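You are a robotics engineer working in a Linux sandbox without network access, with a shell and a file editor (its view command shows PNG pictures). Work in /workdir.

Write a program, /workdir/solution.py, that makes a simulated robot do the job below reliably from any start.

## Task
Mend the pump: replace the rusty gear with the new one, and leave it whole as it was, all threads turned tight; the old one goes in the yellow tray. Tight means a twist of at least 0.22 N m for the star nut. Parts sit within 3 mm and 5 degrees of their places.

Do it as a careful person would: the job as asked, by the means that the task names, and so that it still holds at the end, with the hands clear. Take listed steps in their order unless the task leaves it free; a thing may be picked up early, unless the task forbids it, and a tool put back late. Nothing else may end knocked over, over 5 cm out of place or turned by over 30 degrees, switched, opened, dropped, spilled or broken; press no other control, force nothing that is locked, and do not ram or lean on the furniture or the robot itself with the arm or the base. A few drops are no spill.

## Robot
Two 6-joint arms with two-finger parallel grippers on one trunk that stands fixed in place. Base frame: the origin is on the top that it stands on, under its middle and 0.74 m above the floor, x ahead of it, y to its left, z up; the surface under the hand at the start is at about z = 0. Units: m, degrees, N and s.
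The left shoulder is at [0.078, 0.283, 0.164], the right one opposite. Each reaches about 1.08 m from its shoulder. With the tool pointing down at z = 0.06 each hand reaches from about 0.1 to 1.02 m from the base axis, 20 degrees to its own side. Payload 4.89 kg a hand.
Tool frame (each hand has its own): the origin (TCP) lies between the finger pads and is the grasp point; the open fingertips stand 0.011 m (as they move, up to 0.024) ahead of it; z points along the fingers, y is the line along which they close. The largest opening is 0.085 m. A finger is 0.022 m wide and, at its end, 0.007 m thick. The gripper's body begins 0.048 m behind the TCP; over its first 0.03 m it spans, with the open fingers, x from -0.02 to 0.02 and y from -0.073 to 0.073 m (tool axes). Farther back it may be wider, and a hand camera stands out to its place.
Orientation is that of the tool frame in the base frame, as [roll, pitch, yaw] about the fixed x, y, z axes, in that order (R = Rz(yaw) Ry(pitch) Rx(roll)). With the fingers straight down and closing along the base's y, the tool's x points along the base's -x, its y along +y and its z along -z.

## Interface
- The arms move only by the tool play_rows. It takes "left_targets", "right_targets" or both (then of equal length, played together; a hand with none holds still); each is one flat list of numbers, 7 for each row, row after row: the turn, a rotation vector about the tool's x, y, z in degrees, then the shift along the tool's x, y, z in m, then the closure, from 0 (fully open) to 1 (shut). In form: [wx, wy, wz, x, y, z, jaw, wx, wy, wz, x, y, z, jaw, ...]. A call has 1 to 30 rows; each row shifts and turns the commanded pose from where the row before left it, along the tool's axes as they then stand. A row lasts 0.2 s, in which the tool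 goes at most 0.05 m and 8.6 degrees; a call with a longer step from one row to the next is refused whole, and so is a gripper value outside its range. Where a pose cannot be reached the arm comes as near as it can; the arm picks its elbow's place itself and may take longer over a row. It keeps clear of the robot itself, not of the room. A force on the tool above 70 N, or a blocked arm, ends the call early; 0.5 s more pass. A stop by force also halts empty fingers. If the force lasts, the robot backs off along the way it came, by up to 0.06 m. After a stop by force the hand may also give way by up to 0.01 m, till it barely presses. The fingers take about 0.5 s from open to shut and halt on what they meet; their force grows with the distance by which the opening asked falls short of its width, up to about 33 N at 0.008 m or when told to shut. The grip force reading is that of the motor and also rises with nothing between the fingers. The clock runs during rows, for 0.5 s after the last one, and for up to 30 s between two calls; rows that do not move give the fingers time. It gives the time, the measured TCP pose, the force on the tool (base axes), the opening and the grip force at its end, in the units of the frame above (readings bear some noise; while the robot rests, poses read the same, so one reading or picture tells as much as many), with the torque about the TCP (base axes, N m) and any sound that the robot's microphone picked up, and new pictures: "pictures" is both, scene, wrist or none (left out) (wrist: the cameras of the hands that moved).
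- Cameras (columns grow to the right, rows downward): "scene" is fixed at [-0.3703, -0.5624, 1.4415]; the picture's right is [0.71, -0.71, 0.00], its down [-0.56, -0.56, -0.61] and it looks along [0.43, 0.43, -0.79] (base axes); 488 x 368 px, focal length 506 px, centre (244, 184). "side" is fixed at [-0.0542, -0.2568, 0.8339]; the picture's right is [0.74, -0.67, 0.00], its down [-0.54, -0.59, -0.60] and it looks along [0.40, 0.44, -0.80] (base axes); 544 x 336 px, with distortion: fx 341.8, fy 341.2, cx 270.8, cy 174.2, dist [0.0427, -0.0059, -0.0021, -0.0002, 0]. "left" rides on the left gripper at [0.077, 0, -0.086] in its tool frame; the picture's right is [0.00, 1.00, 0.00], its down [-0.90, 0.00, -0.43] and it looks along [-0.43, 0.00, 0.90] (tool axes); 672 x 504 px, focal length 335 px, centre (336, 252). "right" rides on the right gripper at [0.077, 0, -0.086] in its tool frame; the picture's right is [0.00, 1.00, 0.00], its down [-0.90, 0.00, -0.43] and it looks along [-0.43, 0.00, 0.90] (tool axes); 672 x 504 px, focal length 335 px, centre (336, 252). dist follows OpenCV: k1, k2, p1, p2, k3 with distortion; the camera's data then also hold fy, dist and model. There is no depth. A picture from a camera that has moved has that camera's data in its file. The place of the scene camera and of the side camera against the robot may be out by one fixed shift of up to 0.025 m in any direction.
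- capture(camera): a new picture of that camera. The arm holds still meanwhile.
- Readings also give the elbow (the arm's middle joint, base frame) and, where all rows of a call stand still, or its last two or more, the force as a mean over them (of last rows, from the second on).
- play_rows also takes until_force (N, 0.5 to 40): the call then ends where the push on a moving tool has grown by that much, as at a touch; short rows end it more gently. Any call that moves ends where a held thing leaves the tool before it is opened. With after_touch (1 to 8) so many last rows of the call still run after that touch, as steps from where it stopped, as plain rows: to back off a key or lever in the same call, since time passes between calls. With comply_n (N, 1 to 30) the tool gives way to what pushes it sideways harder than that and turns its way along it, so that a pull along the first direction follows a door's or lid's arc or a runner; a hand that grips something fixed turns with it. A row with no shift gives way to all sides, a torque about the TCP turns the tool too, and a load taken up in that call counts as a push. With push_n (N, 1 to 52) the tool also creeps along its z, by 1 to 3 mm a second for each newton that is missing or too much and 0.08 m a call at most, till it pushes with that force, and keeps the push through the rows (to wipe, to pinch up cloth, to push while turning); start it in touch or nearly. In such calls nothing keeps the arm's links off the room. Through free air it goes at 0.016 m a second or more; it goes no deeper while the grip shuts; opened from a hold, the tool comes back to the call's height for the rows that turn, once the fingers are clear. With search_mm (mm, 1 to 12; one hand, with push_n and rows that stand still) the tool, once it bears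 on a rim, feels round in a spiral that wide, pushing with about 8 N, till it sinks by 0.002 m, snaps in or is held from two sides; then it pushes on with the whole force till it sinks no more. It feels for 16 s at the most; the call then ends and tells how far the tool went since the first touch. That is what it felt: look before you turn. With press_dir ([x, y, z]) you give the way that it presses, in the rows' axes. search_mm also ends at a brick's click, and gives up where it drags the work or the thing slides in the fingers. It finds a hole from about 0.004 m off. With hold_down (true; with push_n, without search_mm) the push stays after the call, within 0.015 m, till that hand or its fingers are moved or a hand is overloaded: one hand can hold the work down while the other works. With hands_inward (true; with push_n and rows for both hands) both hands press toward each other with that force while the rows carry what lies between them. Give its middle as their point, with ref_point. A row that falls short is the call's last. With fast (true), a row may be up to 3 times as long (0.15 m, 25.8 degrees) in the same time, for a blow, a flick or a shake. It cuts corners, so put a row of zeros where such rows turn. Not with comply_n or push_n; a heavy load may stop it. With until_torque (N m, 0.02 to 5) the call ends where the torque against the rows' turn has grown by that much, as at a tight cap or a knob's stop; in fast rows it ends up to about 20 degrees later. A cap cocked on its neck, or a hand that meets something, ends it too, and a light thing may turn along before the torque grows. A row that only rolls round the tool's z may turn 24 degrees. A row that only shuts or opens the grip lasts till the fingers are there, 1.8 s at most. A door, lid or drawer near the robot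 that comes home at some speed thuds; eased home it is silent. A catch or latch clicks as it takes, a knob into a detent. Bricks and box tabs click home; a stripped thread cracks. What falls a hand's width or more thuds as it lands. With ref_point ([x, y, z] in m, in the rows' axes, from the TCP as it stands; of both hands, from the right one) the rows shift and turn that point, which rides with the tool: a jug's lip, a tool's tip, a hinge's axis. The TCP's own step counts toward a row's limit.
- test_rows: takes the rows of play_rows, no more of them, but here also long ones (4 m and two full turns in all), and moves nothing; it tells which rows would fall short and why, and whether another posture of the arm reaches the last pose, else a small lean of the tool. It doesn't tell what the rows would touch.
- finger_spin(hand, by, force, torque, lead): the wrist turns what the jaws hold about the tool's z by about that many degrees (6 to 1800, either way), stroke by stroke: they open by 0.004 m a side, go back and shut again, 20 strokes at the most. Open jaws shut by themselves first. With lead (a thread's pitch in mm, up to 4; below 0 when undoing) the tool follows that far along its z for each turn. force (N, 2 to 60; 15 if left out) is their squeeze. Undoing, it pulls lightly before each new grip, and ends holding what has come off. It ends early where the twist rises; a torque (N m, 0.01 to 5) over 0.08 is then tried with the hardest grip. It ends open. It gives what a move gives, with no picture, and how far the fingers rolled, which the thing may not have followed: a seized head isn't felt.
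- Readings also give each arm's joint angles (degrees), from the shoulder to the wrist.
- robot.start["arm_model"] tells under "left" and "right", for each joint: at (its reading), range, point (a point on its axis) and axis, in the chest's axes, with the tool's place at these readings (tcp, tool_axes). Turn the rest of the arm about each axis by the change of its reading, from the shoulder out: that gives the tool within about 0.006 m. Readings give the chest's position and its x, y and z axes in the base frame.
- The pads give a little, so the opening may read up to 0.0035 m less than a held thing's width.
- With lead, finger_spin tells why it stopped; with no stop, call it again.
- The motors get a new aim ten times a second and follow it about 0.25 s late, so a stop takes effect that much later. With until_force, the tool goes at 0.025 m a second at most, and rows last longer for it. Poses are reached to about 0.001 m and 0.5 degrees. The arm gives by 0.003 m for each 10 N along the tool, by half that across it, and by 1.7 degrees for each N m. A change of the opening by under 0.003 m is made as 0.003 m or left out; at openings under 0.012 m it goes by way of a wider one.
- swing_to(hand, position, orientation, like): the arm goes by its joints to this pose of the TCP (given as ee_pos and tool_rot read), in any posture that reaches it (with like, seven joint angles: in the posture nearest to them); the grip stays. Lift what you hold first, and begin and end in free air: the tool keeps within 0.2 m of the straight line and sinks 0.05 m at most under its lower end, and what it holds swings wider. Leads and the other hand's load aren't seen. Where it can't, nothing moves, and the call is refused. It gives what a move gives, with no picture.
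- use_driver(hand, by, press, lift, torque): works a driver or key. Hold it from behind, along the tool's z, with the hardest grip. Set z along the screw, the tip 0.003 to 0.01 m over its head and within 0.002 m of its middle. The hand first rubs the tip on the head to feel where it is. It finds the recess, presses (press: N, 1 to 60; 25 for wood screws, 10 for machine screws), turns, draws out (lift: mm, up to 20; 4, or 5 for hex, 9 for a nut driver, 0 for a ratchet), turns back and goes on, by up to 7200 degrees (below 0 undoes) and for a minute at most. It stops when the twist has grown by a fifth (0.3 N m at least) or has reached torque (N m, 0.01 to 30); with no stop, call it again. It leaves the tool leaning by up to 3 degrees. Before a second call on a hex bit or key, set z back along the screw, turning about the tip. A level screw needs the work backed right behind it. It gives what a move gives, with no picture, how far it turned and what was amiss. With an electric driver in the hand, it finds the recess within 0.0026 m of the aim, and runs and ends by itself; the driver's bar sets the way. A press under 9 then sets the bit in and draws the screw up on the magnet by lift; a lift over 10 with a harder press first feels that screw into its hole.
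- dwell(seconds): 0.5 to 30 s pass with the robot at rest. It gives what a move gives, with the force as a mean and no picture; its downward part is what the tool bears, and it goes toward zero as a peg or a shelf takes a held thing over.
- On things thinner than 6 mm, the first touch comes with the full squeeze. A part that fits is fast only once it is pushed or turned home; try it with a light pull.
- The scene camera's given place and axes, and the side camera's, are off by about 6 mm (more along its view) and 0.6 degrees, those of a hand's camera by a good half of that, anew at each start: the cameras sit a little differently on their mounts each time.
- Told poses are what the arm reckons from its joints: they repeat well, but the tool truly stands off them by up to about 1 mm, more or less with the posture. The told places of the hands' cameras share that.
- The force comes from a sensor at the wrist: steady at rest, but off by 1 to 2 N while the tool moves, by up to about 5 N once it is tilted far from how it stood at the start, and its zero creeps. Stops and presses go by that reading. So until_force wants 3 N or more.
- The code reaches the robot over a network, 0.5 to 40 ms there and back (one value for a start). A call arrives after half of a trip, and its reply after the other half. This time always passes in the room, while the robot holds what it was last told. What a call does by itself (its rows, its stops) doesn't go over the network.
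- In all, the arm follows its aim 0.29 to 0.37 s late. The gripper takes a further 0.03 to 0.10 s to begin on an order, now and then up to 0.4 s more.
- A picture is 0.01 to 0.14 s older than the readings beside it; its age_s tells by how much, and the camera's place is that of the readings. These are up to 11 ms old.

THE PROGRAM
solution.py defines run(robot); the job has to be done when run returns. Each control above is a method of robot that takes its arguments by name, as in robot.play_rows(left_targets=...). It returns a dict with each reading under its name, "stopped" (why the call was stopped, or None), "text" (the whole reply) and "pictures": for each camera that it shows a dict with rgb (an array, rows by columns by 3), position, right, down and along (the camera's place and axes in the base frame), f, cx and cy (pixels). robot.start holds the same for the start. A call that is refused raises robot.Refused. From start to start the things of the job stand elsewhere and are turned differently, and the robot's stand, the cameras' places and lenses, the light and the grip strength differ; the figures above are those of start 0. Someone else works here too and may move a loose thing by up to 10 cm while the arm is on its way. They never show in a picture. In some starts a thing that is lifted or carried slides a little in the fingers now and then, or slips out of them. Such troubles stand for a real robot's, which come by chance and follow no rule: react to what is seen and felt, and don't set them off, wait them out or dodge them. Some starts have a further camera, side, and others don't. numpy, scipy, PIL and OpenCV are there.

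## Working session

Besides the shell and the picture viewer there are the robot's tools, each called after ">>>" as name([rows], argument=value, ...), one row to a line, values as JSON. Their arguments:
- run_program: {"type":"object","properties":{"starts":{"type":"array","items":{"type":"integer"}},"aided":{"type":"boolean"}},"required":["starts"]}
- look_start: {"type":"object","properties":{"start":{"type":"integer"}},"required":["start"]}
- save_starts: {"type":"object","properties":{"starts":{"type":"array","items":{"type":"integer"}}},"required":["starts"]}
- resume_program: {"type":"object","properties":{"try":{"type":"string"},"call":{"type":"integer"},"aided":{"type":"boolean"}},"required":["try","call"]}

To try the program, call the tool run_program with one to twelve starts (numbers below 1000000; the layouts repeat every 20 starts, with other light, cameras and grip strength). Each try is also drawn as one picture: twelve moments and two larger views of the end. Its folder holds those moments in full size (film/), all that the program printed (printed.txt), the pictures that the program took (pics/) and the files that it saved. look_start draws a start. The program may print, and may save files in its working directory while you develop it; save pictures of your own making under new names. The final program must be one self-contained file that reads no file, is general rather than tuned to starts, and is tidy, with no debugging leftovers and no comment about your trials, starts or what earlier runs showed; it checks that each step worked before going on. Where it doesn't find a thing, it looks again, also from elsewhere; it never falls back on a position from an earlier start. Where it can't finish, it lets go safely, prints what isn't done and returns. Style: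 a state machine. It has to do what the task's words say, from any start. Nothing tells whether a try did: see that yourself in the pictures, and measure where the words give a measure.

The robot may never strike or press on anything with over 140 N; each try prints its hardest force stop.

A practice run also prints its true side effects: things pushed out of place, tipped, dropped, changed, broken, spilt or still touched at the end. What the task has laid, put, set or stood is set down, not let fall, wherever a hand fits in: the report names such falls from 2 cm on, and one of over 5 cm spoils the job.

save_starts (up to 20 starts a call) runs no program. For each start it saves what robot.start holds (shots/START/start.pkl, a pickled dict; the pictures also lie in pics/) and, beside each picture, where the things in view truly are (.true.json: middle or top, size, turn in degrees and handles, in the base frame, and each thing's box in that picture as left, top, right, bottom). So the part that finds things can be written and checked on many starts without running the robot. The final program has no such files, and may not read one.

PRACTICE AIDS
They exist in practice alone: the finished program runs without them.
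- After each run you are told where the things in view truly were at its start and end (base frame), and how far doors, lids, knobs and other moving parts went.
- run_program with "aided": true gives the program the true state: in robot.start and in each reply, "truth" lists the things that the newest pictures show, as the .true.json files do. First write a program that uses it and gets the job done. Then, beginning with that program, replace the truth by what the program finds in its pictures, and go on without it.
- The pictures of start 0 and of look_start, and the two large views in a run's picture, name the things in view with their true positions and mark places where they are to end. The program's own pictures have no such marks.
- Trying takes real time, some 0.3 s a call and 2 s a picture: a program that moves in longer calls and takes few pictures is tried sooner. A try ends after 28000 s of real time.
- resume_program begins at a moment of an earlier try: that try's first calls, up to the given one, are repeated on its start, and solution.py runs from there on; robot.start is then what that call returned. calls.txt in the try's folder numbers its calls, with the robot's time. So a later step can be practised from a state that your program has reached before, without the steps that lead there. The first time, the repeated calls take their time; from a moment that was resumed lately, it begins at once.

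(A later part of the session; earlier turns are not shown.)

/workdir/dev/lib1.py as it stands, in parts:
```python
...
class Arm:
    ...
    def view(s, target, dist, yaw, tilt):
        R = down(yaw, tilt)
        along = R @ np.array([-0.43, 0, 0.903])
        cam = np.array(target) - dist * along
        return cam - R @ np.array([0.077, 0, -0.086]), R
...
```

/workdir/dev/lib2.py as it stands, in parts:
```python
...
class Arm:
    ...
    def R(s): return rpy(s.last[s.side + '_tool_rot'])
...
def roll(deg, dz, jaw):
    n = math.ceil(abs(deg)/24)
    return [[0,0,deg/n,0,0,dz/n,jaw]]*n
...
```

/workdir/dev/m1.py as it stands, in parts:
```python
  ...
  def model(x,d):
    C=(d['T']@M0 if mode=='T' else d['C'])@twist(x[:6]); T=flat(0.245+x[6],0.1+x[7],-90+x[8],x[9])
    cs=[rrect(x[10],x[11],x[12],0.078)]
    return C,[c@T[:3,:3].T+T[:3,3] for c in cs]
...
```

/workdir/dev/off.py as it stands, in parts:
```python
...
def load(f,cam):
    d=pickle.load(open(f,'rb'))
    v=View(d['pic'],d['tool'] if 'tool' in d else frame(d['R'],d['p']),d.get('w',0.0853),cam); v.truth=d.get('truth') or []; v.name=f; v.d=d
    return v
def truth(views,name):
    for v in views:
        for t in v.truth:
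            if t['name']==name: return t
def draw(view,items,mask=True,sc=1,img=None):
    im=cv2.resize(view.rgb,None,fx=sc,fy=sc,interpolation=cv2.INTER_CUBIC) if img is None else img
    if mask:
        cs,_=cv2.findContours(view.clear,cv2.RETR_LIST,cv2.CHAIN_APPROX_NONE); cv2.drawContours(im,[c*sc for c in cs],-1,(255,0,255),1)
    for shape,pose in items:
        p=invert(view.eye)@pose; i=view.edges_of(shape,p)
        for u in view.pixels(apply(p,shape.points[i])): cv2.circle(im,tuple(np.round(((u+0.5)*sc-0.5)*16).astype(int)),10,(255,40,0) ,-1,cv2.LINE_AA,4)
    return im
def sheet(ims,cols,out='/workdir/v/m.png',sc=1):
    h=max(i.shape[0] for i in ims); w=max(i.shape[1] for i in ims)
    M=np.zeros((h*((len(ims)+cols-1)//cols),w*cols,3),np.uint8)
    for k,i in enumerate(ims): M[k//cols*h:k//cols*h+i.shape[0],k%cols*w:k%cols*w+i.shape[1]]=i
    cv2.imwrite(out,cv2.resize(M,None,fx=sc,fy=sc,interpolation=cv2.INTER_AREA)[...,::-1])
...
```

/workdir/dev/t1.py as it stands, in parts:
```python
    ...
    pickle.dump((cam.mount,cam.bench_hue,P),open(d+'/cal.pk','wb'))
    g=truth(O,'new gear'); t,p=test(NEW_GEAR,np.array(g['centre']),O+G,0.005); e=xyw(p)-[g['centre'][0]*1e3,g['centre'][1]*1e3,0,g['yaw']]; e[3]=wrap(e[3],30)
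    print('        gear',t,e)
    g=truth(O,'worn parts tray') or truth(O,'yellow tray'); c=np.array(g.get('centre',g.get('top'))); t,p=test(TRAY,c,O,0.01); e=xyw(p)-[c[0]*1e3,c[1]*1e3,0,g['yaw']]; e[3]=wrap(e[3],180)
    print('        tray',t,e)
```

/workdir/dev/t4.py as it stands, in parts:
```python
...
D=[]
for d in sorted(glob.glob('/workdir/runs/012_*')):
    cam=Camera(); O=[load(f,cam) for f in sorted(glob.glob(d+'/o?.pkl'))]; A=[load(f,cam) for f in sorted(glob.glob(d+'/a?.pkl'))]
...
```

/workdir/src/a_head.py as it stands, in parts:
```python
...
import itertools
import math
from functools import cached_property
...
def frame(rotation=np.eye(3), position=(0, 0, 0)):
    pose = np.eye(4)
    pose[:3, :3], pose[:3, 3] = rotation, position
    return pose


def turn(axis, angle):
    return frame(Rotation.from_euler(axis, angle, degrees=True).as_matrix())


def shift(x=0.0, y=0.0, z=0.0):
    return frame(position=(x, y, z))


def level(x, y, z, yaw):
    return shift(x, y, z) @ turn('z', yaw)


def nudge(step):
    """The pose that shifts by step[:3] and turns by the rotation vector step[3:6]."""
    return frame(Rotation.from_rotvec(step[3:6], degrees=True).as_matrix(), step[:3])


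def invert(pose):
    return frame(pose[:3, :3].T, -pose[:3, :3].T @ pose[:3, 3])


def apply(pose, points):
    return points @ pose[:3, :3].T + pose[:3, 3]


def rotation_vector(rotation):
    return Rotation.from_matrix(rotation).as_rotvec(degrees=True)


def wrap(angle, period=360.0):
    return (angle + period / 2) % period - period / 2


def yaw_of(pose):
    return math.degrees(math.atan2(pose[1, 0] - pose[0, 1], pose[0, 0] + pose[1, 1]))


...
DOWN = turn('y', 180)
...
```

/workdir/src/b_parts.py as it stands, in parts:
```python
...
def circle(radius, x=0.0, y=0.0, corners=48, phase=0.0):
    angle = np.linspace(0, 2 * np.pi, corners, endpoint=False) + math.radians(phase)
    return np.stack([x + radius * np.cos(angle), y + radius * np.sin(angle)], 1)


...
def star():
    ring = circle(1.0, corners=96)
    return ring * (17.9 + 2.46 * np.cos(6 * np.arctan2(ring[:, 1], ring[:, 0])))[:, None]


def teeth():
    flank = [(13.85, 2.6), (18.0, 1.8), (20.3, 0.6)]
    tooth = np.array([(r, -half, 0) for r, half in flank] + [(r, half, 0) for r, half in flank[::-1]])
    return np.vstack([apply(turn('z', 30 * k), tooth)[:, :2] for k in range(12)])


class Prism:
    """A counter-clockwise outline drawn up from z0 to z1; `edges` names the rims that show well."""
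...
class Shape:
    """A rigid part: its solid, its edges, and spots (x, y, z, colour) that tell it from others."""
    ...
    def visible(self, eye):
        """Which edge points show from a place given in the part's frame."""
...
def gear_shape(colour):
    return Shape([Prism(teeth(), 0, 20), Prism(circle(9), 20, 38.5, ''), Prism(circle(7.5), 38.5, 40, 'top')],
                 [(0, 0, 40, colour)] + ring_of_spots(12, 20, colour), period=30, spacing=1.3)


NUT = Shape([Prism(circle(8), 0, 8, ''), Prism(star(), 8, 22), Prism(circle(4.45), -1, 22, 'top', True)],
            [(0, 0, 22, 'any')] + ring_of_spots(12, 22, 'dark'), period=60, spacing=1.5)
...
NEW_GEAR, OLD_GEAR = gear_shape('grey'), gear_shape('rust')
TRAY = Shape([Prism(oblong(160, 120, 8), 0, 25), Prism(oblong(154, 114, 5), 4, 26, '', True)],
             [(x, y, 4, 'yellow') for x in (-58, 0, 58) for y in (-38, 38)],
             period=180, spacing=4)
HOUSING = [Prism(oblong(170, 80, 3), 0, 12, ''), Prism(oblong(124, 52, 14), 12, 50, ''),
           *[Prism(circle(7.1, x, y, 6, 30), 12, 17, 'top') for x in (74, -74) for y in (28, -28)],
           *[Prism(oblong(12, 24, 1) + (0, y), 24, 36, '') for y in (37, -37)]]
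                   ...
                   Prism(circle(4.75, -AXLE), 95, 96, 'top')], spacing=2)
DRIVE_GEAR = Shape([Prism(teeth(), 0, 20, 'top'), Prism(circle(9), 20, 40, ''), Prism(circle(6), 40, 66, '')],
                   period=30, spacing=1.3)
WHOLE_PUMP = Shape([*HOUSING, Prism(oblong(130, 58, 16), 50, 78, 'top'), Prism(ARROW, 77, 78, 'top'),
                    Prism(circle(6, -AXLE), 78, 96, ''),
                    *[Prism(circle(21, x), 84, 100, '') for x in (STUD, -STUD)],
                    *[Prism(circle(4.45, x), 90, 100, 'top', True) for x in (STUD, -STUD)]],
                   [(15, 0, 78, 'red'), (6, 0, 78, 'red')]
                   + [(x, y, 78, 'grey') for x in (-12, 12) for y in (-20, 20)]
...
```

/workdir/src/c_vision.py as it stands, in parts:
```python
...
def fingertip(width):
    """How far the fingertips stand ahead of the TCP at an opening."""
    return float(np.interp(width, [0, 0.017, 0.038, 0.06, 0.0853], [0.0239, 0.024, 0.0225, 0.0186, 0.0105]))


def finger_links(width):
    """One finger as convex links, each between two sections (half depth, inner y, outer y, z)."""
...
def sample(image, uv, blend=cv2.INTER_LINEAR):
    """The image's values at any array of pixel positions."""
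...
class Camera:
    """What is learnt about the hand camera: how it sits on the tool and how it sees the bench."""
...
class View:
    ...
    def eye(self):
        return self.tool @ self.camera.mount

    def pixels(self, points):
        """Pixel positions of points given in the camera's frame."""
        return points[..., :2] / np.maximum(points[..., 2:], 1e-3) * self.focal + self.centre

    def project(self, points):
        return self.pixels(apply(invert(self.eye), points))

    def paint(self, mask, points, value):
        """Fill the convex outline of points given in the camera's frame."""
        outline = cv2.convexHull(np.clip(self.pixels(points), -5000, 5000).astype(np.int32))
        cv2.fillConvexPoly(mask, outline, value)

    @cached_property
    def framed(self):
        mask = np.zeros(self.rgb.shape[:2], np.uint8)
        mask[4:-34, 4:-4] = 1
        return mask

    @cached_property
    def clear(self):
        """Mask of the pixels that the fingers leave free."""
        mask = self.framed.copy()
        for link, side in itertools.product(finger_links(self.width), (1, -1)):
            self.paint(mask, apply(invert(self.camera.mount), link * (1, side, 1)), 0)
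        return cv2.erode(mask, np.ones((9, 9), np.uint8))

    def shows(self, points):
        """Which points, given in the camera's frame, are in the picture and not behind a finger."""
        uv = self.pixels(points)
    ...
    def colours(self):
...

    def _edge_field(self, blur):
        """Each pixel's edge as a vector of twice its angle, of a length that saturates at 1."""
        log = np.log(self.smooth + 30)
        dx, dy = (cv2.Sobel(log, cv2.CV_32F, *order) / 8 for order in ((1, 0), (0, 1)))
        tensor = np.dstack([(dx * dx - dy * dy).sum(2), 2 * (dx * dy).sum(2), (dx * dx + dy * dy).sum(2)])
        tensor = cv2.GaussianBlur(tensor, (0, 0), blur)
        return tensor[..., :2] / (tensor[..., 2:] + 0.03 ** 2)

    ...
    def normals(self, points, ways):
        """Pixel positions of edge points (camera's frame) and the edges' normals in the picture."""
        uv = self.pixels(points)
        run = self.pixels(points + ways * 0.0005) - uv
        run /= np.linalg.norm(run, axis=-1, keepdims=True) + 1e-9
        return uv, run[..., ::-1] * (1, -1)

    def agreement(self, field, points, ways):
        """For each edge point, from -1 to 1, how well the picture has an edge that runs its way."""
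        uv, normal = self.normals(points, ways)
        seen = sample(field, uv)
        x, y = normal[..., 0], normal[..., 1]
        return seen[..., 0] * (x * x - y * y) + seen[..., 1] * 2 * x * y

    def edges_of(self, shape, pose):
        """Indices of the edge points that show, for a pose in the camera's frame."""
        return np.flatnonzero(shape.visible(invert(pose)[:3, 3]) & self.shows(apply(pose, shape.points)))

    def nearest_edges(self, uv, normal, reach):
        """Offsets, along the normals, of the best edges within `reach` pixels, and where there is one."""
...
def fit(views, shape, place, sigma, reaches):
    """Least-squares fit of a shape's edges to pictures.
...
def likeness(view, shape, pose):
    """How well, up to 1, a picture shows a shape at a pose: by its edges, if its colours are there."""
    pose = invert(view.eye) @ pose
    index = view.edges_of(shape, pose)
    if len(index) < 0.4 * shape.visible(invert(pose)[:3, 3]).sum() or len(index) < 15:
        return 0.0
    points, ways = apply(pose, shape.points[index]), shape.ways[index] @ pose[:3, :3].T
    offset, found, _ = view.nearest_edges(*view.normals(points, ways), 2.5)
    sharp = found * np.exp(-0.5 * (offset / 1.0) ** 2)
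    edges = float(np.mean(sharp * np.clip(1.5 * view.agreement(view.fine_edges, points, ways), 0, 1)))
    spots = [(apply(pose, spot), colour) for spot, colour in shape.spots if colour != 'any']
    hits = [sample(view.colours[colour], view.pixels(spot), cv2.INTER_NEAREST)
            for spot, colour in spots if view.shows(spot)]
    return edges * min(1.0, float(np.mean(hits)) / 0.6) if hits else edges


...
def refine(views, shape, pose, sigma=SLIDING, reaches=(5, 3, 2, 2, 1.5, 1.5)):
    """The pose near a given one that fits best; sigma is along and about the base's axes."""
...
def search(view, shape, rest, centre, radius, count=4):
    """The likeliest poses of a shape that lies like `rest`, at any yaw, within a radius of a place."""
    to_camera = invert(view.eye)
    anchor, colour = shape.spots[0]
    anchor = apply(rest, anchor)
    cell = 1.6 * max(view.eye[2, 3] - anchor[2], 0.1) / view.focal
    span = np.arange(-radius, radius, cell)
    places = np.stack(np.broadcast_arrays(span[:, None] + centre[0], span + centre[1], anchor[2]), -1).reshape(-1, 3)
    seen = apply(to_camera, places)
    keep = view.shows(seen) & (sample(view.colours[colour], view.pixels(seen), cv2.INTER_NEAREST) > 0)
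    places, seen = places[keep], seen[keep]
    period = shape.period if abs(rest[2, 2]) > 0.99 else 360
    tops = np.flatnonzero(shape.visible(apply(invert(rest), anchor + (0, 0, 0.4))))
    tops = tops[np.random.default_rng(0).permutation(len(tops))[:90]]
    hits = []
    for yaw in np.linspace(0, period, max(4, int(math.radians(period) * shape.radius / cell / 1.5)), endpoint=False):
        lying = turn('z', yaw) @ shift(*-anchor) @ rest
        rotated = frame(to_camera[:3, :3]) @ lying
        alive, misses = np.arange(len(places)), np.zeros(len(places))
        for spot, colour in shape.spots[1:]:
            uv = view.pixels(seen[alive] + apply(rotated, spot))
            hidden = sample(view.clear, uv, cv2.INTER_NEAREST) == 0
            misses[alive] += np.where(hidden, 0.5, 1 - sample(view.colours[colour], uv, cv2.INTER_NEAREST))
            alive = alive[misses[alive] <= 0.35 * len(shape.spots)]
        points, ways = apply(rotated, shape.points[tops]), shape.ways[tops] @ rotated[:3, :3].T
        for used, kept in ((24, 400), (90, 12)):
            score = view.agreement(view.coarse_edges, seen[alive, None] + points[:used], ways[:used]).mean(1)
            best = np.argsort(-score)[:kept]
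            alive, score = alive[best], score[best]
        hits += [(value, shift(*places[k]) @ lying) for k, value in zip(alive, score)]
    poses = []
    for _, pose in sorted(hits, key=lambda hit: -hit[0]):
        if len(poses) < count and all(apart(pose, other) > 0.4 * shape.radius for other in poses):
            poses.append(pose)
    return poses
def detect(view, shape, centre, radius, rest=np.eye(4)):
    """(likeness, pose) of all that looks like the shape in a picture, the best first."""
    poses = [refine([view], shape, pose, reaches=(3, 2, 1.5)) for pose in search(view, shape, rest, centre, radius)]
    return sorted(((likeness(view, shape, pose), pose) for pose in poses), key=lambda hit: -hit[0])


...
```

View /workdir/v/m.png

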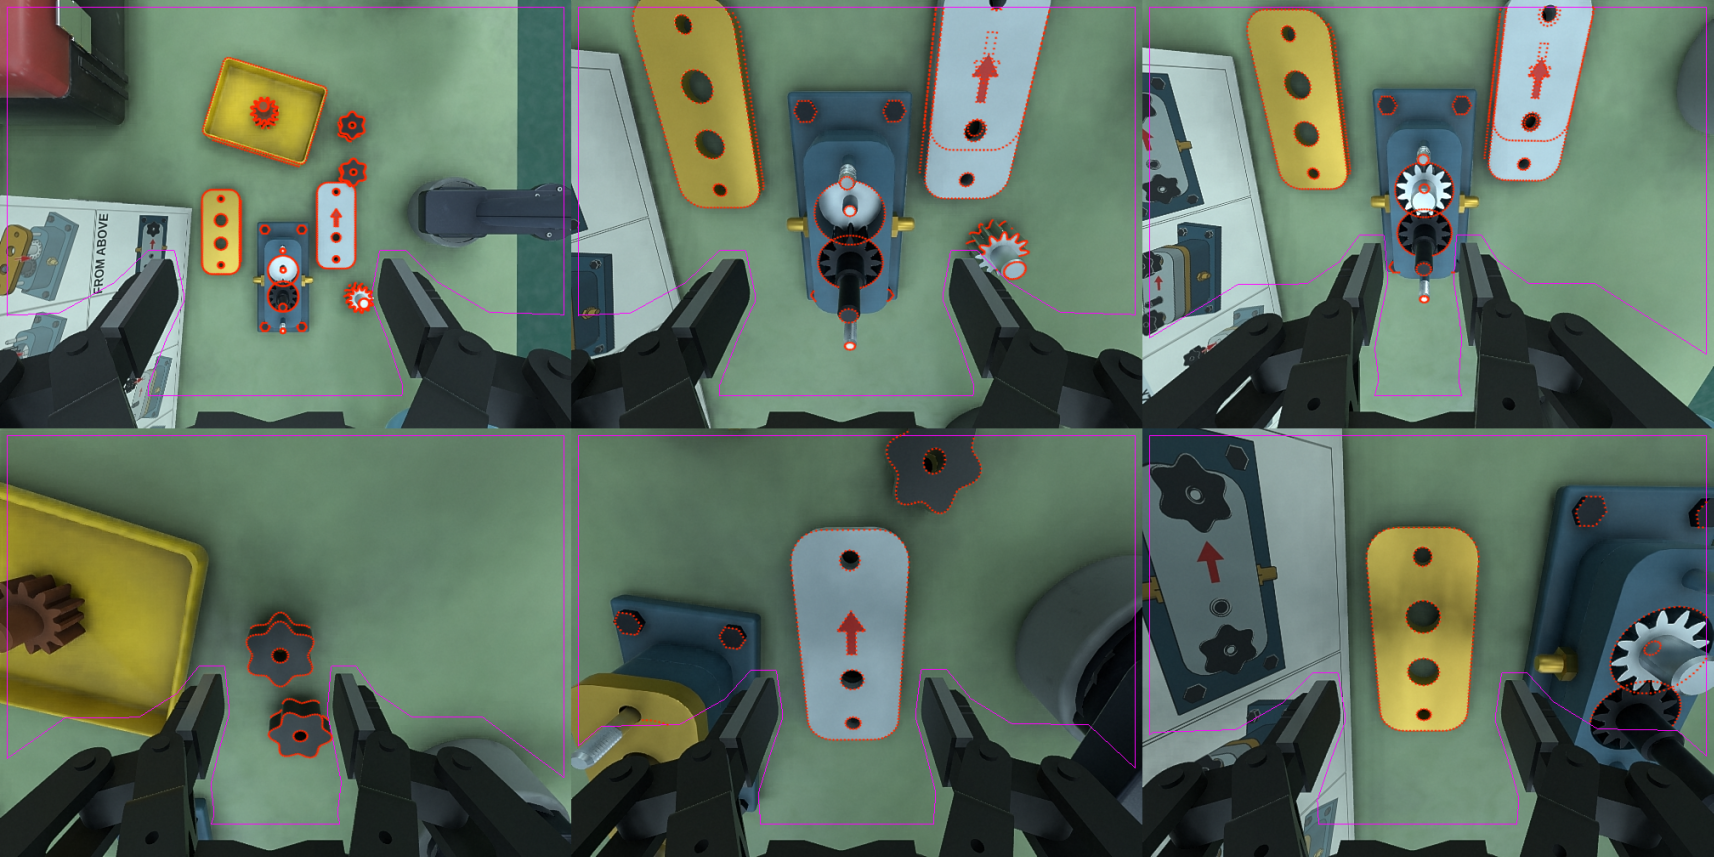

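```bash
cd /workdir; python3 - <<'EOF'
s=open('src/c_vision.py').read()
s=s.replace('''    def _edge_field(self, blur):
        """Each pixel's edge as a vector of twice its angle, of a length that saturates at 1."""
''','''    @cached_property
    def _tensor(self):
''').replace('''        tensor = np.dstack([(dx * dx - dy * dy).sum(2), 2 * (dx * dy).sum(2), (dx * dx + dy * dy).sum(2)])
        tensor = cv2.GaussianBlur(tensor, (0, 0), blur)
''','''        return np.dstack([(dx * dx - dy * dy).sum(2), 2 * (dx * dy).sum(2), (dx * dx + dy * dy).sum(2)])

    def edge_field(self, blur):
        """Each pixel's edge as a vector of twice its angle, of a length that saturates at 1."""
        tensor = cv2.GaussianBlur(self._tensor, (0, 0), blur)
''').replace('''    @cached_property
    def coarse_edges(self):
        return self._edge_field(1.1)

    @cached_property
    def fine_edges(self):
        return self._edge_field(0.3)

''','').replace("view.fine_edges","view.edge_field(0.3)").replace("view.coarse_edges","field")
s=s.replace('''    cell = 1.6 * max(view.eye[2, 3] - anchor[2], 0.1) / view.focal
''','''    pixel = max(view.eye[2, 3] - anchor[2], 0.1) / view.focal
    cell = max(1.6 * pixel, shape.radius / 28, 0.001)
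    field = view.edge_field(0.65 * cell / pixel)
''').replace("reaches=(3, 2, 1.5)) for pose in search","reaches=(5, 3, 2, 1.5)) for pose in search")
s=s.replace("shape.visible(apply(invert(rest), anchor + (0, 0, 0.4)))","shape.visible(apply(invert(rest), anchor + (0, 0, 0.4)))")
open('src/c_vision.py','w').write(s)
EOF
cat > dev/t6.py <<'EOF'
exec(open('/workdir/dev/off.py').read())
cam=Camera(); cam.mount,cam.bench_hue,P=pickle.load(open('/workdir/runs/002_start0/cal.pk','rb'))
L=lambda n:load('/workdir/runs/%s_start0/%s.pkl'%tuple(n.split('/')),cam)
def inhand(v,S,g,sig):
    mid=apply(g,np.array([0,0,S.height]))
    mv=lambda x: shift(*mid)@nudge(x)@shift(*-mid)@g
    return mv(fit([v],S,lambda x,v:invert(cam.mount)@mv(x),sig,(6,4,3,2,1.5,1.5)))
ims=[]
for S,names,z in [(NEW_GEAR,['007/h0','007/h1','007/h2'],0),(NUT,['008/n2','008/n3','008/n4'],0),(COVER,['008/c2','008/c3'],0),(PLATE,['008/p2','008/p3'],0),(OLD_GEAR,['006/g3','006/g4'],0.03),(PLATE,['006/p3','006/p4'],0.05),(COVER,['006/c3','006/c4'],0.06)]:
    v=L(names[0]); h=detect(v,S,v.tool[:2,3],0.03,shift(z=z))
    if not h: print(names,'none'); continue
    s,p=h[0]; g=invert(v.tool)@p; print(names[0],'w',v.width,'s %.2f'%s,'in tool',g[:3,3]*1e3)
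    for n in names:
        v=L(n); f=inhand(v,S,g,[.005,.0005,.005,.5,8,3]); t=inhand(v,S,g,[.005,.0005,.0001,.05,.05,3])
        d=lambda q:np.r_[(q[:3,3]-g[:3,3])*1e3,rotation_vector(q[:3,:3]@g[:3,:3].T)]
        print('   ',n,'free',d(f),'%.2f'%likeness(v,S,v.tool@f),'tight',d(t)[[0,1,5]],'%.2f'%likeness(v,S,v.tool@t))
    if S in (NEW_GEAR,NUT,OLD_GEAR): ims.append(draw(v,[(S,v.tool@f)],False,4)[900:1500,1040:1640])
sheet(ims,3)
EOF
python3 dev/t6.py
```

```text
007/h0 w 0.0181 s 0.72 in tool [-0.26  0.   45.65]
    007/h0 free [ 0.16 -0.   -0.48  0.05 -0.36  0.02] 0.73 tight [ 0.01  0.01 -0.03] 0.72
    007/h1 free [ 0.06  0.06 -0.34 -0.05 -0.35 -0.22] 0.78 tight [-0.02  0.02 -0.12] 0.77
    007/h2 free [-0.24  0.07 -1.2   0.02 -2.35 -0.24] 0.70 tight [ 0.56  0.06 -0.34] 0.63
008/n2 w 0.0357 s 0.72 in tool [ 0.46  0.11 34.08]
    008/n2 free [-1.48 -0.08  1.36  0.05 -1.32  0.25] 0.82 tight [-0.01 -0.01  0.01] 0.72
    008/n3 free [-1.61 -0.14  1.6  -0.04 -1.27  0.19] 0.83 tight [ 0.05 -0.12  0.05] 0.70
    008/n4 free [-1.31 -0.1   1.52 -0.16 -0.57  0.4 ] 0.85 tight [-0.03 -0.17  0.02] 0.71
008/c2 w 0.058 s 0.92 in tool [ 0.51  0.1  23.31]
    008/c2 free [-0.05  0.01  0.11 -0.09 -0.08  0.  ] 0.92 tight [-0.01 -0.    0.01] 0.92
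    008/c3 free [-0.01 -0.02  0.04  0.   -0.01 -0.02] 0.91 tight [ 0.01 -0.02 -0.02] 0.91
008/p2 w 0.058 s 0.92 in tool [ 0.54  0.01 22.33]
    008/p2 free [-0.14 -0.01  0.3  -0.03 -0.28 -0.02] 0.95 tight [-0.03 -0.   -0.  ] 0.92
    008/p3 free [-0.1  -0.08  0.13  0.1  -0.08 -0.  ] 0.92 tight [-0.04 -0.08 -0.01] 0.92
006/g3 w 0.0181 s 0.26 in tool [ 2.89 -0.96 47.1 ]
    006/g3 free [-1.8  -0.19  0.29  0.14 -1.99 -1.51] 0.30 tight [0.08 0.06 0.16] 0.25
    006/g4 free [-0.13  0.07 -3.35  0.06 -2.25 -3.03] 0.41 tight [-1.68 -0.19 -3.08] 0.45
006/p3 w 0.058 s 0.67 in tool [-0.14  0.03 20.44]
    006/p3 free [-0.14 -0.02  0.45  0.01 -0.4   0.06] 0.72 tight [-0.03 -0.   -0.02] 0.68
    006/p4 free [-0.25 -0.04  0.4  -0.04 -0.38  0.02] 0.91 tight [-0.05 -0.    0.13] 0.88
006/c3 w 0.058 s 0.82 in tool [-0.05  0.03 22.72]
    006/c3 free [-0.04  0.01  0.09 -0.03 -0.06 -0.  ] 0.82 tight [-0.01 -0.    0.  ] 0.82
    006/c4 free [-0.08 -0.01  0.13  0.01 -0.04  0.03] 0.90 tight [-0.04 -0.01  0.04] 0.90
```

View /workdir/v/m.png

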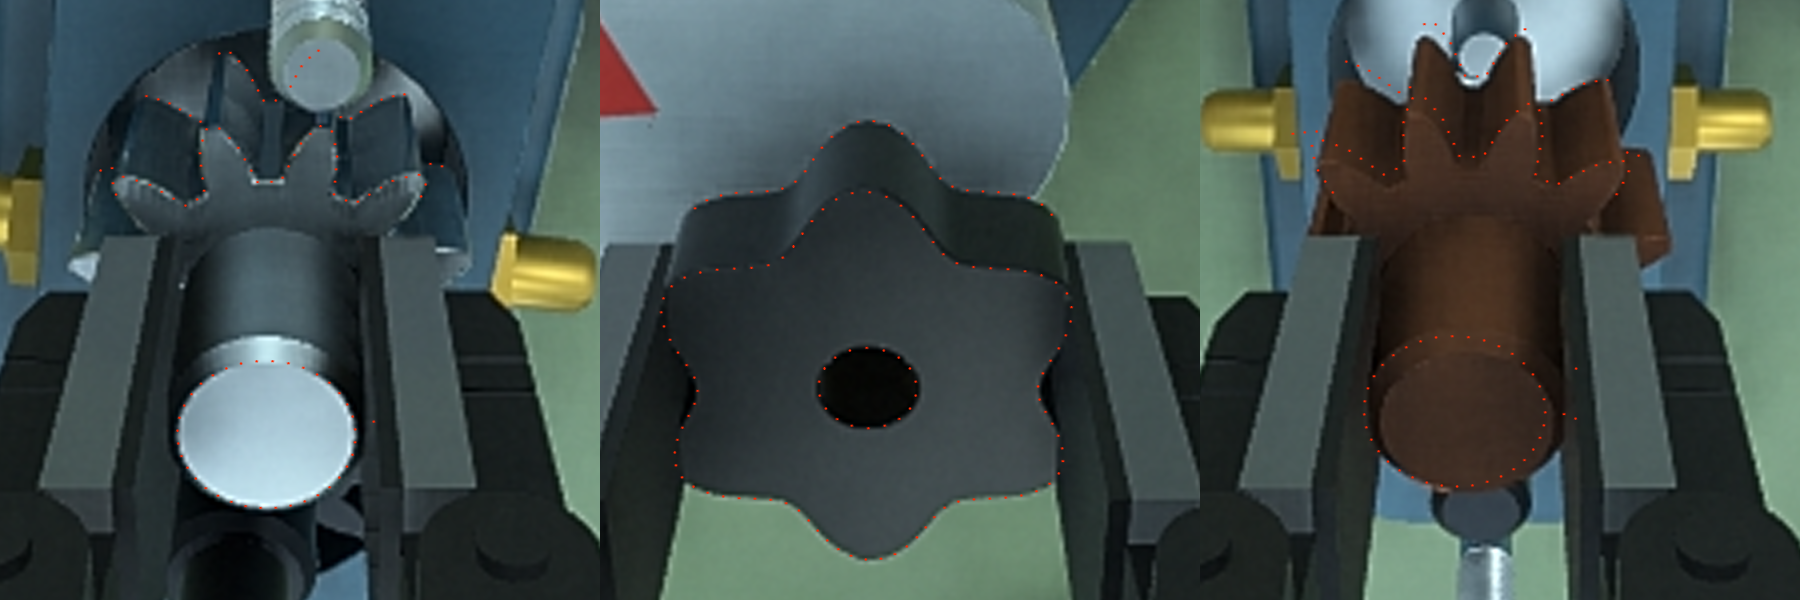

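```bash
cd /workdir; cat > dev/t7.py <<'EOF'
exec(open('/workdir/dev/off.py').read())
from scipy.optimize import least_squares
def dims(cases,model,x0,name):
    # cases: (views,pose) ; model(x)-> list of (outline(N,2), z, prism-list for visibility)
    x=np.array(x0,float)
    for it in range(4):
        S=model(x); obs=[]
        for k,(views,pose) in enumerate(cases):
            pose=refine(views,S,pose,[.002,.002,.00005,.02,.02,3],(3,2,1.5)); cases[k]=(views,pose)
            for v in views:
                p=invert(v.eye)@pose; i=v.edges_of(S,p); uv,n=v.normals(apply(p,S.points[i]),S.ways[i]@p[:3,:3].T)
                o,f,st=v.nearest_edges(uv,n,2.5); obs.append((v,p,i[f],(uv+o[:,None]*n)[f],n[f]))
        N=len(S.points)
        def res(x):
            P=model(x,S).points
            return np.concatenate([((v.pixels(apply(p,P[i]))-q)*n).sum(1) for v,p,i,q,n in obs])
        x=least_squares(res,x,loss='cauchy',f_scale=0.4,diff_step=None,x_scale=1,max_nfev=10,jac='3-point').x
    print(name,x,np.median(abs(res(x))))
_rim=Prism.rim
def rim(self,z,spacing):
    loop=self.outline; way=np.roll(loop,-1,0)-loop; mid=loop+way/2
    way=way/np.linalg.norm(way,axis=1,keepdims=True)
    return np.c_[mid,0*mid[:,0]+z],np.c_[way,0*mid[:,0]]
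Prism.rim=rim
def nut(x,S=None):
    ring=circle(1.0,corners=96); a=np.arctan2(ring[:,1],ring[:,0])
    return Shape([Prism(circle(8), 0, 8, ''), Prism(ring*(x[0]+x[1]*np.cos(6*a)+x[2]*np.cos(12*a))[:,None], x[3], x[4]), Prism(circle(x[5]), -1, x[4], 'top', True)])
def sub(o,n=2): return np.vstack([o[k]+(o[(k+1)%len(o)]-o[k])*t/n for k in range(len(o)) for t in range(n)])
def gear(x,S=None):
    flank=[(x[0],x[1]),(18.0,x[2]),(x[3],x[4])]
    tooth=np.array([(r,-h,0) for r,h in flank]+[(r,h,0) for r,h in flank[::-1]])
    o=sub(np.vstack([apply(turn('z',30*k),tooth)[:,:2] for k in range(12)]))
    return Shape([Prism(o,x[7],x[8]),Prism(circle(9),20,38.5,''),Prism(circle(x[5]),38.5,x[6],'top')])
N=[];G=[]
for d in sorted(glob.glob('/workdir/runs/012_*')):
    cam=Camera(); cam.mount,cam.bench_hue,P=pickle.load(open(d+'/cal.pk','rb'))
    A=[load(f,cam) for f in sorted(glob.glob(d+'/a?.pkl'))]; g=[load(f,cam) for f in sorted(glob.glob(d+'/g?.pkl'))]
    N+=[(A,P@shift(s*0.051,0,0.078)) for s in (1,-1)]
    t=truth(A,'new gear')
    if g: G.append((g+A,level(*t['centre'][:2],P[2,3],t['yaw'])))
dims(N,nut,[17.9,2.46,0.01,8,22,4.45],'nut')
dims(G,gear,[13.85,2.6,1.8,20.3,.6,7.5,40,0.01,20],'gear')
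cam=Camera(); cam.mount,cam.bench_hue,P=pickle.load(open('/workdir/runs/002_start0/cal.pk','rb'))
L=lambda n:load('/workdir/runs/%s_start0/%s.pkl'%tuple(n.split('/')),cam)
v=[L('008/n0'),L('008/n1'),L('008/n2')]
dims([(v[:2],level(0.142,-0.13,-0.0005,-30)),(v[2:],level(0.1417,-0.1297,-0.0005,-30))],nut,[17.9,2.46,0.01,8,22,4.45],'nut close')
EOF
python3 dev/t7.py
```

```text
nut [17.88  2.47  0.03  9.19 21.89  4.46] 0.21578966564211913
gear [13.91  2.66  1.93 20.34  0.77  7.6  40.24  0.56 19.5 ] 0.20510598292778942
nut close [17.88  2.52  0.06  8.79 21.9   4.54] 0.1808127446585241
```

```bash
cd /workdir; sed -i "s/flank = \[(13.85, 2.6), (18.0, 1.8), (20.3, 0.6)\]/flank = [(13.9, 2.65), (18.0, 1.9), (20.3, 0.75)]/; s/Prism(teeth(), 0, 20), Prism(circle(9), 20, 38.5, ''), Prism(circle(7.5), 38.5, 40, 'top')/Prism(teeth(), 0.4, 19.6), Prism(circle(9), 0, 38.5, ''), Prism(circle(7.55), 38.5, 40, 'top')/; s/Prism(teeth(), 0, 20, 'top')/Prism(teeth(), 0, 19.6, 'top')/; s/Prism(circle(8), 0, 8, ''), Prism(star(), 8, 22), Prism(circle(4.45), -1, 22, 'top', True)/Prism(circle(8), 0, 9, ''), Prism(star(), 9, 22), Prism(circle(4.5), -1, 22, 'top', True)/; s/17.9 + 2.46/17.88 + 2.5/" src/b_parts.py; python3 dev/t6.py | head -8
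cat > dev/t8.py <<'EOF'
exec(open('/workdir/dev/off.py').read())
cam=Camera(); cam.mount,cam.bench_hue,P=pickle.load(open('/workdir/runs/002_start0/cal.pk','rb'))
L=lambda n:load('/workdir/runs/%s_start0/%s.pkl'%tuple(n.split('/')),cam)
V=[L(n) for n in ['006/e0','006/e1','006/e2','006/e3','007/h3','008/p1','008/c1','007/h1']]
for z in (15,16,17,18,19):
  for r in (6.6,7.1,7.5):
    S=Shape([*HOUSING[:2],*[Prism(circle(r, x, y, 6, 30), 12, z, 'top') for x in (74, -74) for y in (28, -28)]],spacing=1.5)
    print(z,r,round(np.mean([likeness(v,S,P) for v in V]),2),end='; ')
EOF
python3 dev/t8.py
```

```text
007/h0 w 0.0181 s 0.73 in tool [-0.23  0.01 45.67]
    007/h0 free [ 0.04 -0.03 -0.08  0.05 -0.02  0.  ] 0.72 tight [ 0.    0.   -0.02] 0.72
    007/h1 free [-0.06  0.09  0.03 -0.12 -0.04 -0.35] 0.80 tight [-0.02  0.02 -0.18] 0.79
    007/h2 free [-0.51  0.05 -0.59  0.   -1.93 -0.28] 0.79 tight [ 0.24  0.   -0.12] 0.66
008/n2 w 0.0357 s 0.82 in tool [ 0.52  0.1  34.03]
    008/n2 free [-0.52 -0.06  0.52  0.07 -0.48  0.08] 0.84 tight [-0.01 -0.    0.01] 0.82
    008/n3 free [-0.43 -0.08  0.5  -0.03 -0.3   0.03] 0.83 tight [ 0.   -0.05  0.1 ] 0.80
    008/n4 free [-0.19 -0.05  0.48 -0.15  0.31  0.2 ] 0.84 tight [ 0.05 -0.07  0.19] 0.81
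15 6.6 0.31; 15 7.1 0.47; 15 7.5 0.56; 16 6.6 0.44; 16 7.1 0.56; 16 7.5 0.6; 17 6.6 0.61; 17 7.1 0.75; 17 7.5 0.65; 18 6.6 0.63; 18 7.1 0.7; 18 7.5 0.55; 19 6.6 0.49; 19 7.1 0.45; 19 7.5 0.39; 
```

```bash
cd /workdir; sed -i "s/12, 17, 'top') for x in (74/12, 17.4, 'top') for x in (74/" src/b_parts.py
cat >> src/c_vision.py <<'EOF'

def pose_in_hand(view, shape, held):
    """(likeness, pose in the tool's frame) of a part between the fingers that last sat at `held`.

    Flat pads let a part slide along the tool's x and z and pivot about y, and a round one turn.
    """
    to_camera = invert(view.camera.mount)
    pivot = shift(z=fingertip(view.width) - 0.008)

    def slid(pose, step):
        return pivot @ nudge(step) @ invert(pivot) @ pose

    def settle(start, sigma, reaches):
        pose = slid(start, fit([view], shape, lambda x, _: to_camera @ slid(start, x), sigma, reaches))
        return likeness(view, shape, view.tool @ pose), pose

    firm = settle(held, [0.002, 0.0005, 0.00005, 0.05, 0.05, 2], (3, 2, 1.5))
    if firm[0] > 0.55 and np.linalg.norm(firm[1][:3, 3] - held[:3, 3]) < 0.0004:
        return firm
    loose = [0.005, 0.0005, 0.005, 0.5, 8, 3]
    best = settle(held, loose, (6, 4, 3, 2, 1.5, 1.5))
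    if best[0] < 0.7:
        index = view.edges_of(shape, to_camera @ held)[::2]
        slides = np.array(list(itertools.product(np.arange(-0.018, 0.019, 0.0015), [0],
                                                 np.arange(-0.006, 0.016, 0.0015))))
        field, starts = view.edge_field(3.0), []
        for tilt in range(-36, 37, 3):
            tilted = slid(held, [0, 0, 0, 0, tilt, 0])
            points = apply(to_camera, apply(tilted, shape.points[index]) + slides[:, None])
            score = view.agreement(field, points, shape.ways[index] @ (to_camera @ tilted)[:3, :3].T).mean(1)
            starts.append((score.max(), shift(*slides[score.argmax()]) @ tilted))
        starts = [start for _, start in sorted(starts, key=lambda hit: -hit[0])[:4]]
        best = max([best] + [settle(start, loose, (6, 4, 3, 2, 1.5, 1.5)) for start in starts], key=lambda hit: hit[0])
    return best

EOF
cat > src/d_room.py <<'EOF'

# ----------------------------------------------------------------------------------------- room

class Room:
    """Distances from everything fixed or unknown on the bench.

    Space is free where a camera's ray passed through it to the bare bench or to a known thing.
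    """
    CELL, CORNER, SIZE, TALL = 0.005, np.array([-0.25, -0.6, 0.0]), np.array([200, 240, 90]), 0.3
    TRUNK = [((-0.1, 0.052), (-0.032, 0.032), (0.1, 0.17)), ((-0.25, 0.02), (-0.025, 0.025), (0.1, 0.45))]

    def __init__(self, views, things):
        x, y, z = (self.CORNER[k] + self.CELL * np.arange(self.SIZE[k]) for k in range(3))
        heights = np.full(self.SIZE[:2], self.TALL)
        for view in views:
            bare = cv2.morphologyEx(view.colours['bench'], cv2.MORPH_OPEN, np.ones((5, 5), np.uint8))
            known = np.zeros_like(bare)
            for shape, pose in things:
                view.paint(known, apply(invert(view.eye) @ pose, shape.skin), 1)
            bare |= cv2.dilate(known, np.ones((9, 9), np.uint8))
            bare = cv2.morphologyEx(bare, cv2.MORPH_CLOSE, np.ones((5, 5), np.uint8)) & view.clear
            for height in np.arange(0, min(self.TALL, view.eye[2, 3] - 0.08), 0.01):
                cells = np.stack(np.broadcast_arrays(x[:, None], y, height), -1)
                free = sample(bare, view.project(cells), cv2.INTER_NEAREST) > 0
                heights[free] = np.minimum(heights[free], height)
        self.heights = ndimage.median_filter(heights, 3)
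        solid = z < self.heights[..., None] - 1e-6
        for box in self.TRUNK:
            solid[np.ix_(*((axis >= low) & (axis <= high) for axis, (low, high) in zip((x, y, z), box)))] = True
        self.field = (ndimage.distance_transform_edt(~solid) * self.CELL - self.CELL / 2).astype(np.float32)

    def distance(self, points):
        index = np.clip(np.round((points - self.CORNER) / self.CELL), 0, self.SIZE - 1).astype(int)
        return self.field[index[..., 0], index[..., 1], index[..., 2]]


def hand_points(width):
    """Points on the fingers, the gripper's body and the camera, in the tool's frame."""
    points = []
    for link in finger_links(width):
        for section in np.linspace(link[:4], link[4:], 3):
            outline = np.vstack([section, (section[:2] + section[2:]) / 2])
            points += [outline, outline * (1, -1, 1)]
    points.append(list(itertools.product((-0.02, 0.02), np.linspace(-0.073, 0.073, 11), (-0.05, -0.08))))
    points.append(list(itertools.product((0.05, 0.075, 0.1), (-0.025, 0, 0.025), (-0.075, -0.11))))
    points += [np.c_[circle(0.045, corners=12), np.full(12, z)] for z in (-0.09, -0.13, -0.17)]
    return np.vstack(points)

EOF
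cat > src/e_arm.py <<'EOF'

# ------------------------------------------------------------------------------------------ arm

OPEN = 0.085
SHUT = 0.0


class Slipped(Exception):
    """The held part has left the fingers."""


class Setback(Exception):
    """A step did not work this time."""


class Arm:
    """Moves one arm by poses in the base frame.

    Rows count from the commanded pose, which is never told; it is tracked here, and the noisy
    poses that the arm reaches in free air are filtered into it.
    """
    LANDING = np.diag([0.00035 ** 2] * 3 + [0.0025 ** 2] * 3)
    SIDEWAYS, WRIST_RADIUS = 0.133, 0.055
    WRIST = np.array([(-0.1, 0, 0), (-0.1, -0.07, 0), (-0.1, -0.14, 0)])

    def __init__(self, robot, side):
        self.robot, self.side, self.reply = robot, side, robot.start
        self.base = np.array(robot.start['arm_model'][side]['point'][0][:2])
        self.opening = OPEN
        self.holding = None
        self.trust_reading()

    def read(self, name):
        return np.array(self.reply[f'{self.side}_{name}'], float)

    @property
    def pose(self):
        return frame(Rotation.from_euler('xyz', self.read('tool_rot'), degrees=True).as_matrix(), self.read('ee_pos'))

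    @property
    def width(self):
        return float(self.read('gripper_width'))

    @property
    def torque(self):
        return float(self.read('moment')[2])

    def trust_reading(self):
        self.aim, self.doubt = self.pose, self.LANDING

    def bearing(self, pose):
        """The direction in which the arm stretches out for a pose; the wrist rolls 175 either way of it."""
        x, y = pose[:2, 3] - self.base
        sideways = math.asin(min(1.0, self.SIDEWAYS / math.hypot(x, y)))
        return math.degrees(math.atan2(y, x) - (sideways if self.side == 'right' else -sideways))

    def heading(self, pose):
        """The tool's yaw, counted so that it is within the wrist's range."""
        return self.bearing(pose) + wrap(yaw_of(pose @ DOWN) - self.bearing(pose))

    def wrist_points(self, pose):
        return apply(turn('z', self.bearing(pose)), self.WRIST) + apply(pose, np.array([0, 0, -0.242]))

    def line(self, start, end, step, swivel=8.0):
        """Poses along the straight way from start (left out) to end."""
        first, last = self.heading(start), self.heading(end)
        upright = turn('z', -first)[:3, :3] @ start[:3, :3]
        lean = rotation_vector(turn('z', -last)[:3, :3] @ end[:3, :3] @ upright.T)
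        way = end[:3, 3] - start[:3, 3]
        count = max(1, math.ceil(np.linalg.norm(way) / step),
                    math.ceil(math.hypot(last - first, np.linalg.norm(lean)) / swivel))
        return [level(*(start[:3, 3] + t * way), first + t * (last - first)) @ nudge(np.r_[0, 0, 0, t * lean])
                @ frame(upright) for t in np.arange(1, count + 1) / count]

    def trace(self, waypoints, step, swivel=8.0):
        return [pose for start, end in zip([self.aim] + waypoints, waypoints)
                for pose in self.line(start, end, step, swivel)]

    @staticmethod
    def row(step, opening):
        return [*rotation_vector(step[:3, :3]), *step[:3, 3], min(1.0, max(0.0, 1 - opening / 0.086))]

    def rows(self, poses, opening):
        return [self.row(invert(a) @ b, opening) for a, b in zip([self.aim] + poses, poses)]

    def rest(self, opening, count=1):
        return [self.row(np.eye(4), opening)] * count

    def roll(self, yaw, rise, opening, per_row=24):
        """Rows that turn a downward tool about its axis while it rises."""
        count = math.ceil(abs(yaw) / per_row)
        return [self.row(level(0, 0, -rise / count, -yaw / count), opening)] * count

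    def targets(self, rows):
        return {f'{self.side}_targets': [float(value) for row in rows for value in row]}

    def first_out_of_reach(self, waypoints):
        """Index of the first waypoint that the arm would fall short of, or None."""
        legs = [self.line(a, b, 1.0, 80) for a, b in zip([self.aim] + waypoints, waypoints)]
        owners = [k for k, leg in enumerate(legs) for _ in leg]
        text = self.robot.test_rows(**self.targets(self.rows(sum(legs, []), self.opening)))['text']
        short = re.search(r'fall short: row (\d+)', text)
        return owners[int(short.group(1)) - 1] if short else None

    def play(self, rows, free=False, **guards):
        """Play rows; True if a guard stopped them.  `free` says that the tool ends touching nothing."""
        for first in range(0, len(rows), 30):
            batch, start = rows[first:first + 30], self.aim
            self.reply = self.robot.play_rows(**self.targets(batch), **guards)
            self.opening = (1 - batch[-1][6]) * 0.086
            for row in batch:
                self.aim = self.aim @ nudge(np.r_[row[3:6], row[:3]])
            way = self.aim[:3, 3] - start[:3, 3]
            spread = np.eye(6)
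            spread[:3, 3:] = np.cross(way, np.eye(3))
            self.doubt = spread @ self.doubt @ spread.T + 0.02 * self.LANDING
            stopped = self.reply['stopped'] or ''
            if "row's line" in stopped:
                self.aim = shift(*(way * (way @ (self.pose - self.aim)[:3, 3]) / (way @ way))) @ self.aim
            elif stopped or 'push_n' in guards:
                self.trust_reading()
            elif free and first + 30 >= len(rows):
                self._filter_landing()
            if self.holding and ('left the tool' in stopped or self.width < self.holding - 0.006):
                self.holding = None
                raise Slipped
            if stopped and 'asked' not in stopped and 'left the tool' not in stopped:
                raise Setback(stopped)
            if stopped:
                return True
        return False

    def _filter_landing(self):
        error = np.r_[(self.pose - self.aim)[:3, 3], np.radians(rotation_vector(self.pose[:3, :3] @ self.aim[:3, :3].T))]
        if np.linalg.norm(error[:3]) > 0.003:
            self.trust_reading()
            return
        gain = self.doubt @ np.linalg.inv(self.doubt + self.LANDING)
        change, self.doubt = gain @ error, self.doubt - gain @ self.doubt
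        self.aim = frame(Rotation.from_rotvec(change[3:]).as_matrix() @ self.aim[:3, :3], self.aim[:3, 3] + change[:3])

    def move(self, *waypoints, opening=None):
        """Go through free air."""
        poses = self.trace(list(waypoints), 0.03 if self.holding else 0.045)
        self.play(self.rows(poses, self.opening if opening is None else opening), free=True)

    def feel(self, target, force, step=0.0025):
        """Go slowly toward a pose; True if a touch of that force came first."""
        return self.play(self.rows(self.trace([target], step), self.opening), until_force=force)

    def grip(self, opening):
        self.play(self.rest(opening))

EOF
sed -i 's/^import math$/import math\nimport re/' src/a_head.py
cat > dev/t9.py <<'EOF'
exec(open('/workdir/dev/off.py').read())
ims=[]
for d in sorted(glob.glob('/workdir/runs/012_*'))+sorted(glob.glob('/workdir/runs/011_*'))[:3]:
    cam=Camera(); cam.mount,cam.bench_hue,P=pickle.load(open(d+'/cal.pk','rb'))
    O=[load(f,cam) for f in sorted(glob.glob(d+'/o?.pkl'))]; A=[load(f,cam) for f in sorted(glob.glob(d+'/a?.pkl'))]
    g=truth(O,'new gear'); t=truth(O,'worn parts tray') or truth(O,'yellow tray'); c=t.get('centre',t.get('top'))
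    t0=time.time(); R=Room(O+A,[(WHOLE_PUMP,P),(NEW_GEAR,level(*g['centre'][:2],0,0)),(TRAY,level(c[0],c[1],0,t['yaw']))])
    im=cv2.applyColorMap((R.heights/0.3*215+40*(R.heights>0)).astype(np.uint8),cv2.COLORMAP_TURBO)[...,::-1].copy()
    for S,p in [(WHOLE_PUMP,P),(NEW_GEAR,level(*g['centre'][:2],0,0)),(TRAY,level(c[0],c[1],0,t['yaw']))]:
        i=np.round((apply(p,S.skin)-R.CORNER)/R.CELL).astype(int); im[i[:,0],i[:,1]]=255
    im=cv2.resize(im[::-1,::-1],None,fx=1.6,fy=1.6,interpolation=cv2.INTER_NEAREST); cv2.putText(im,d[-7:],(5,15),0,0.5,(255,255,255)); ims.append(im)
print(time.time()-t0); sheet(ims,4)
EOF
python3 dev/t9.py
```

```text
1.8643691539764404
```

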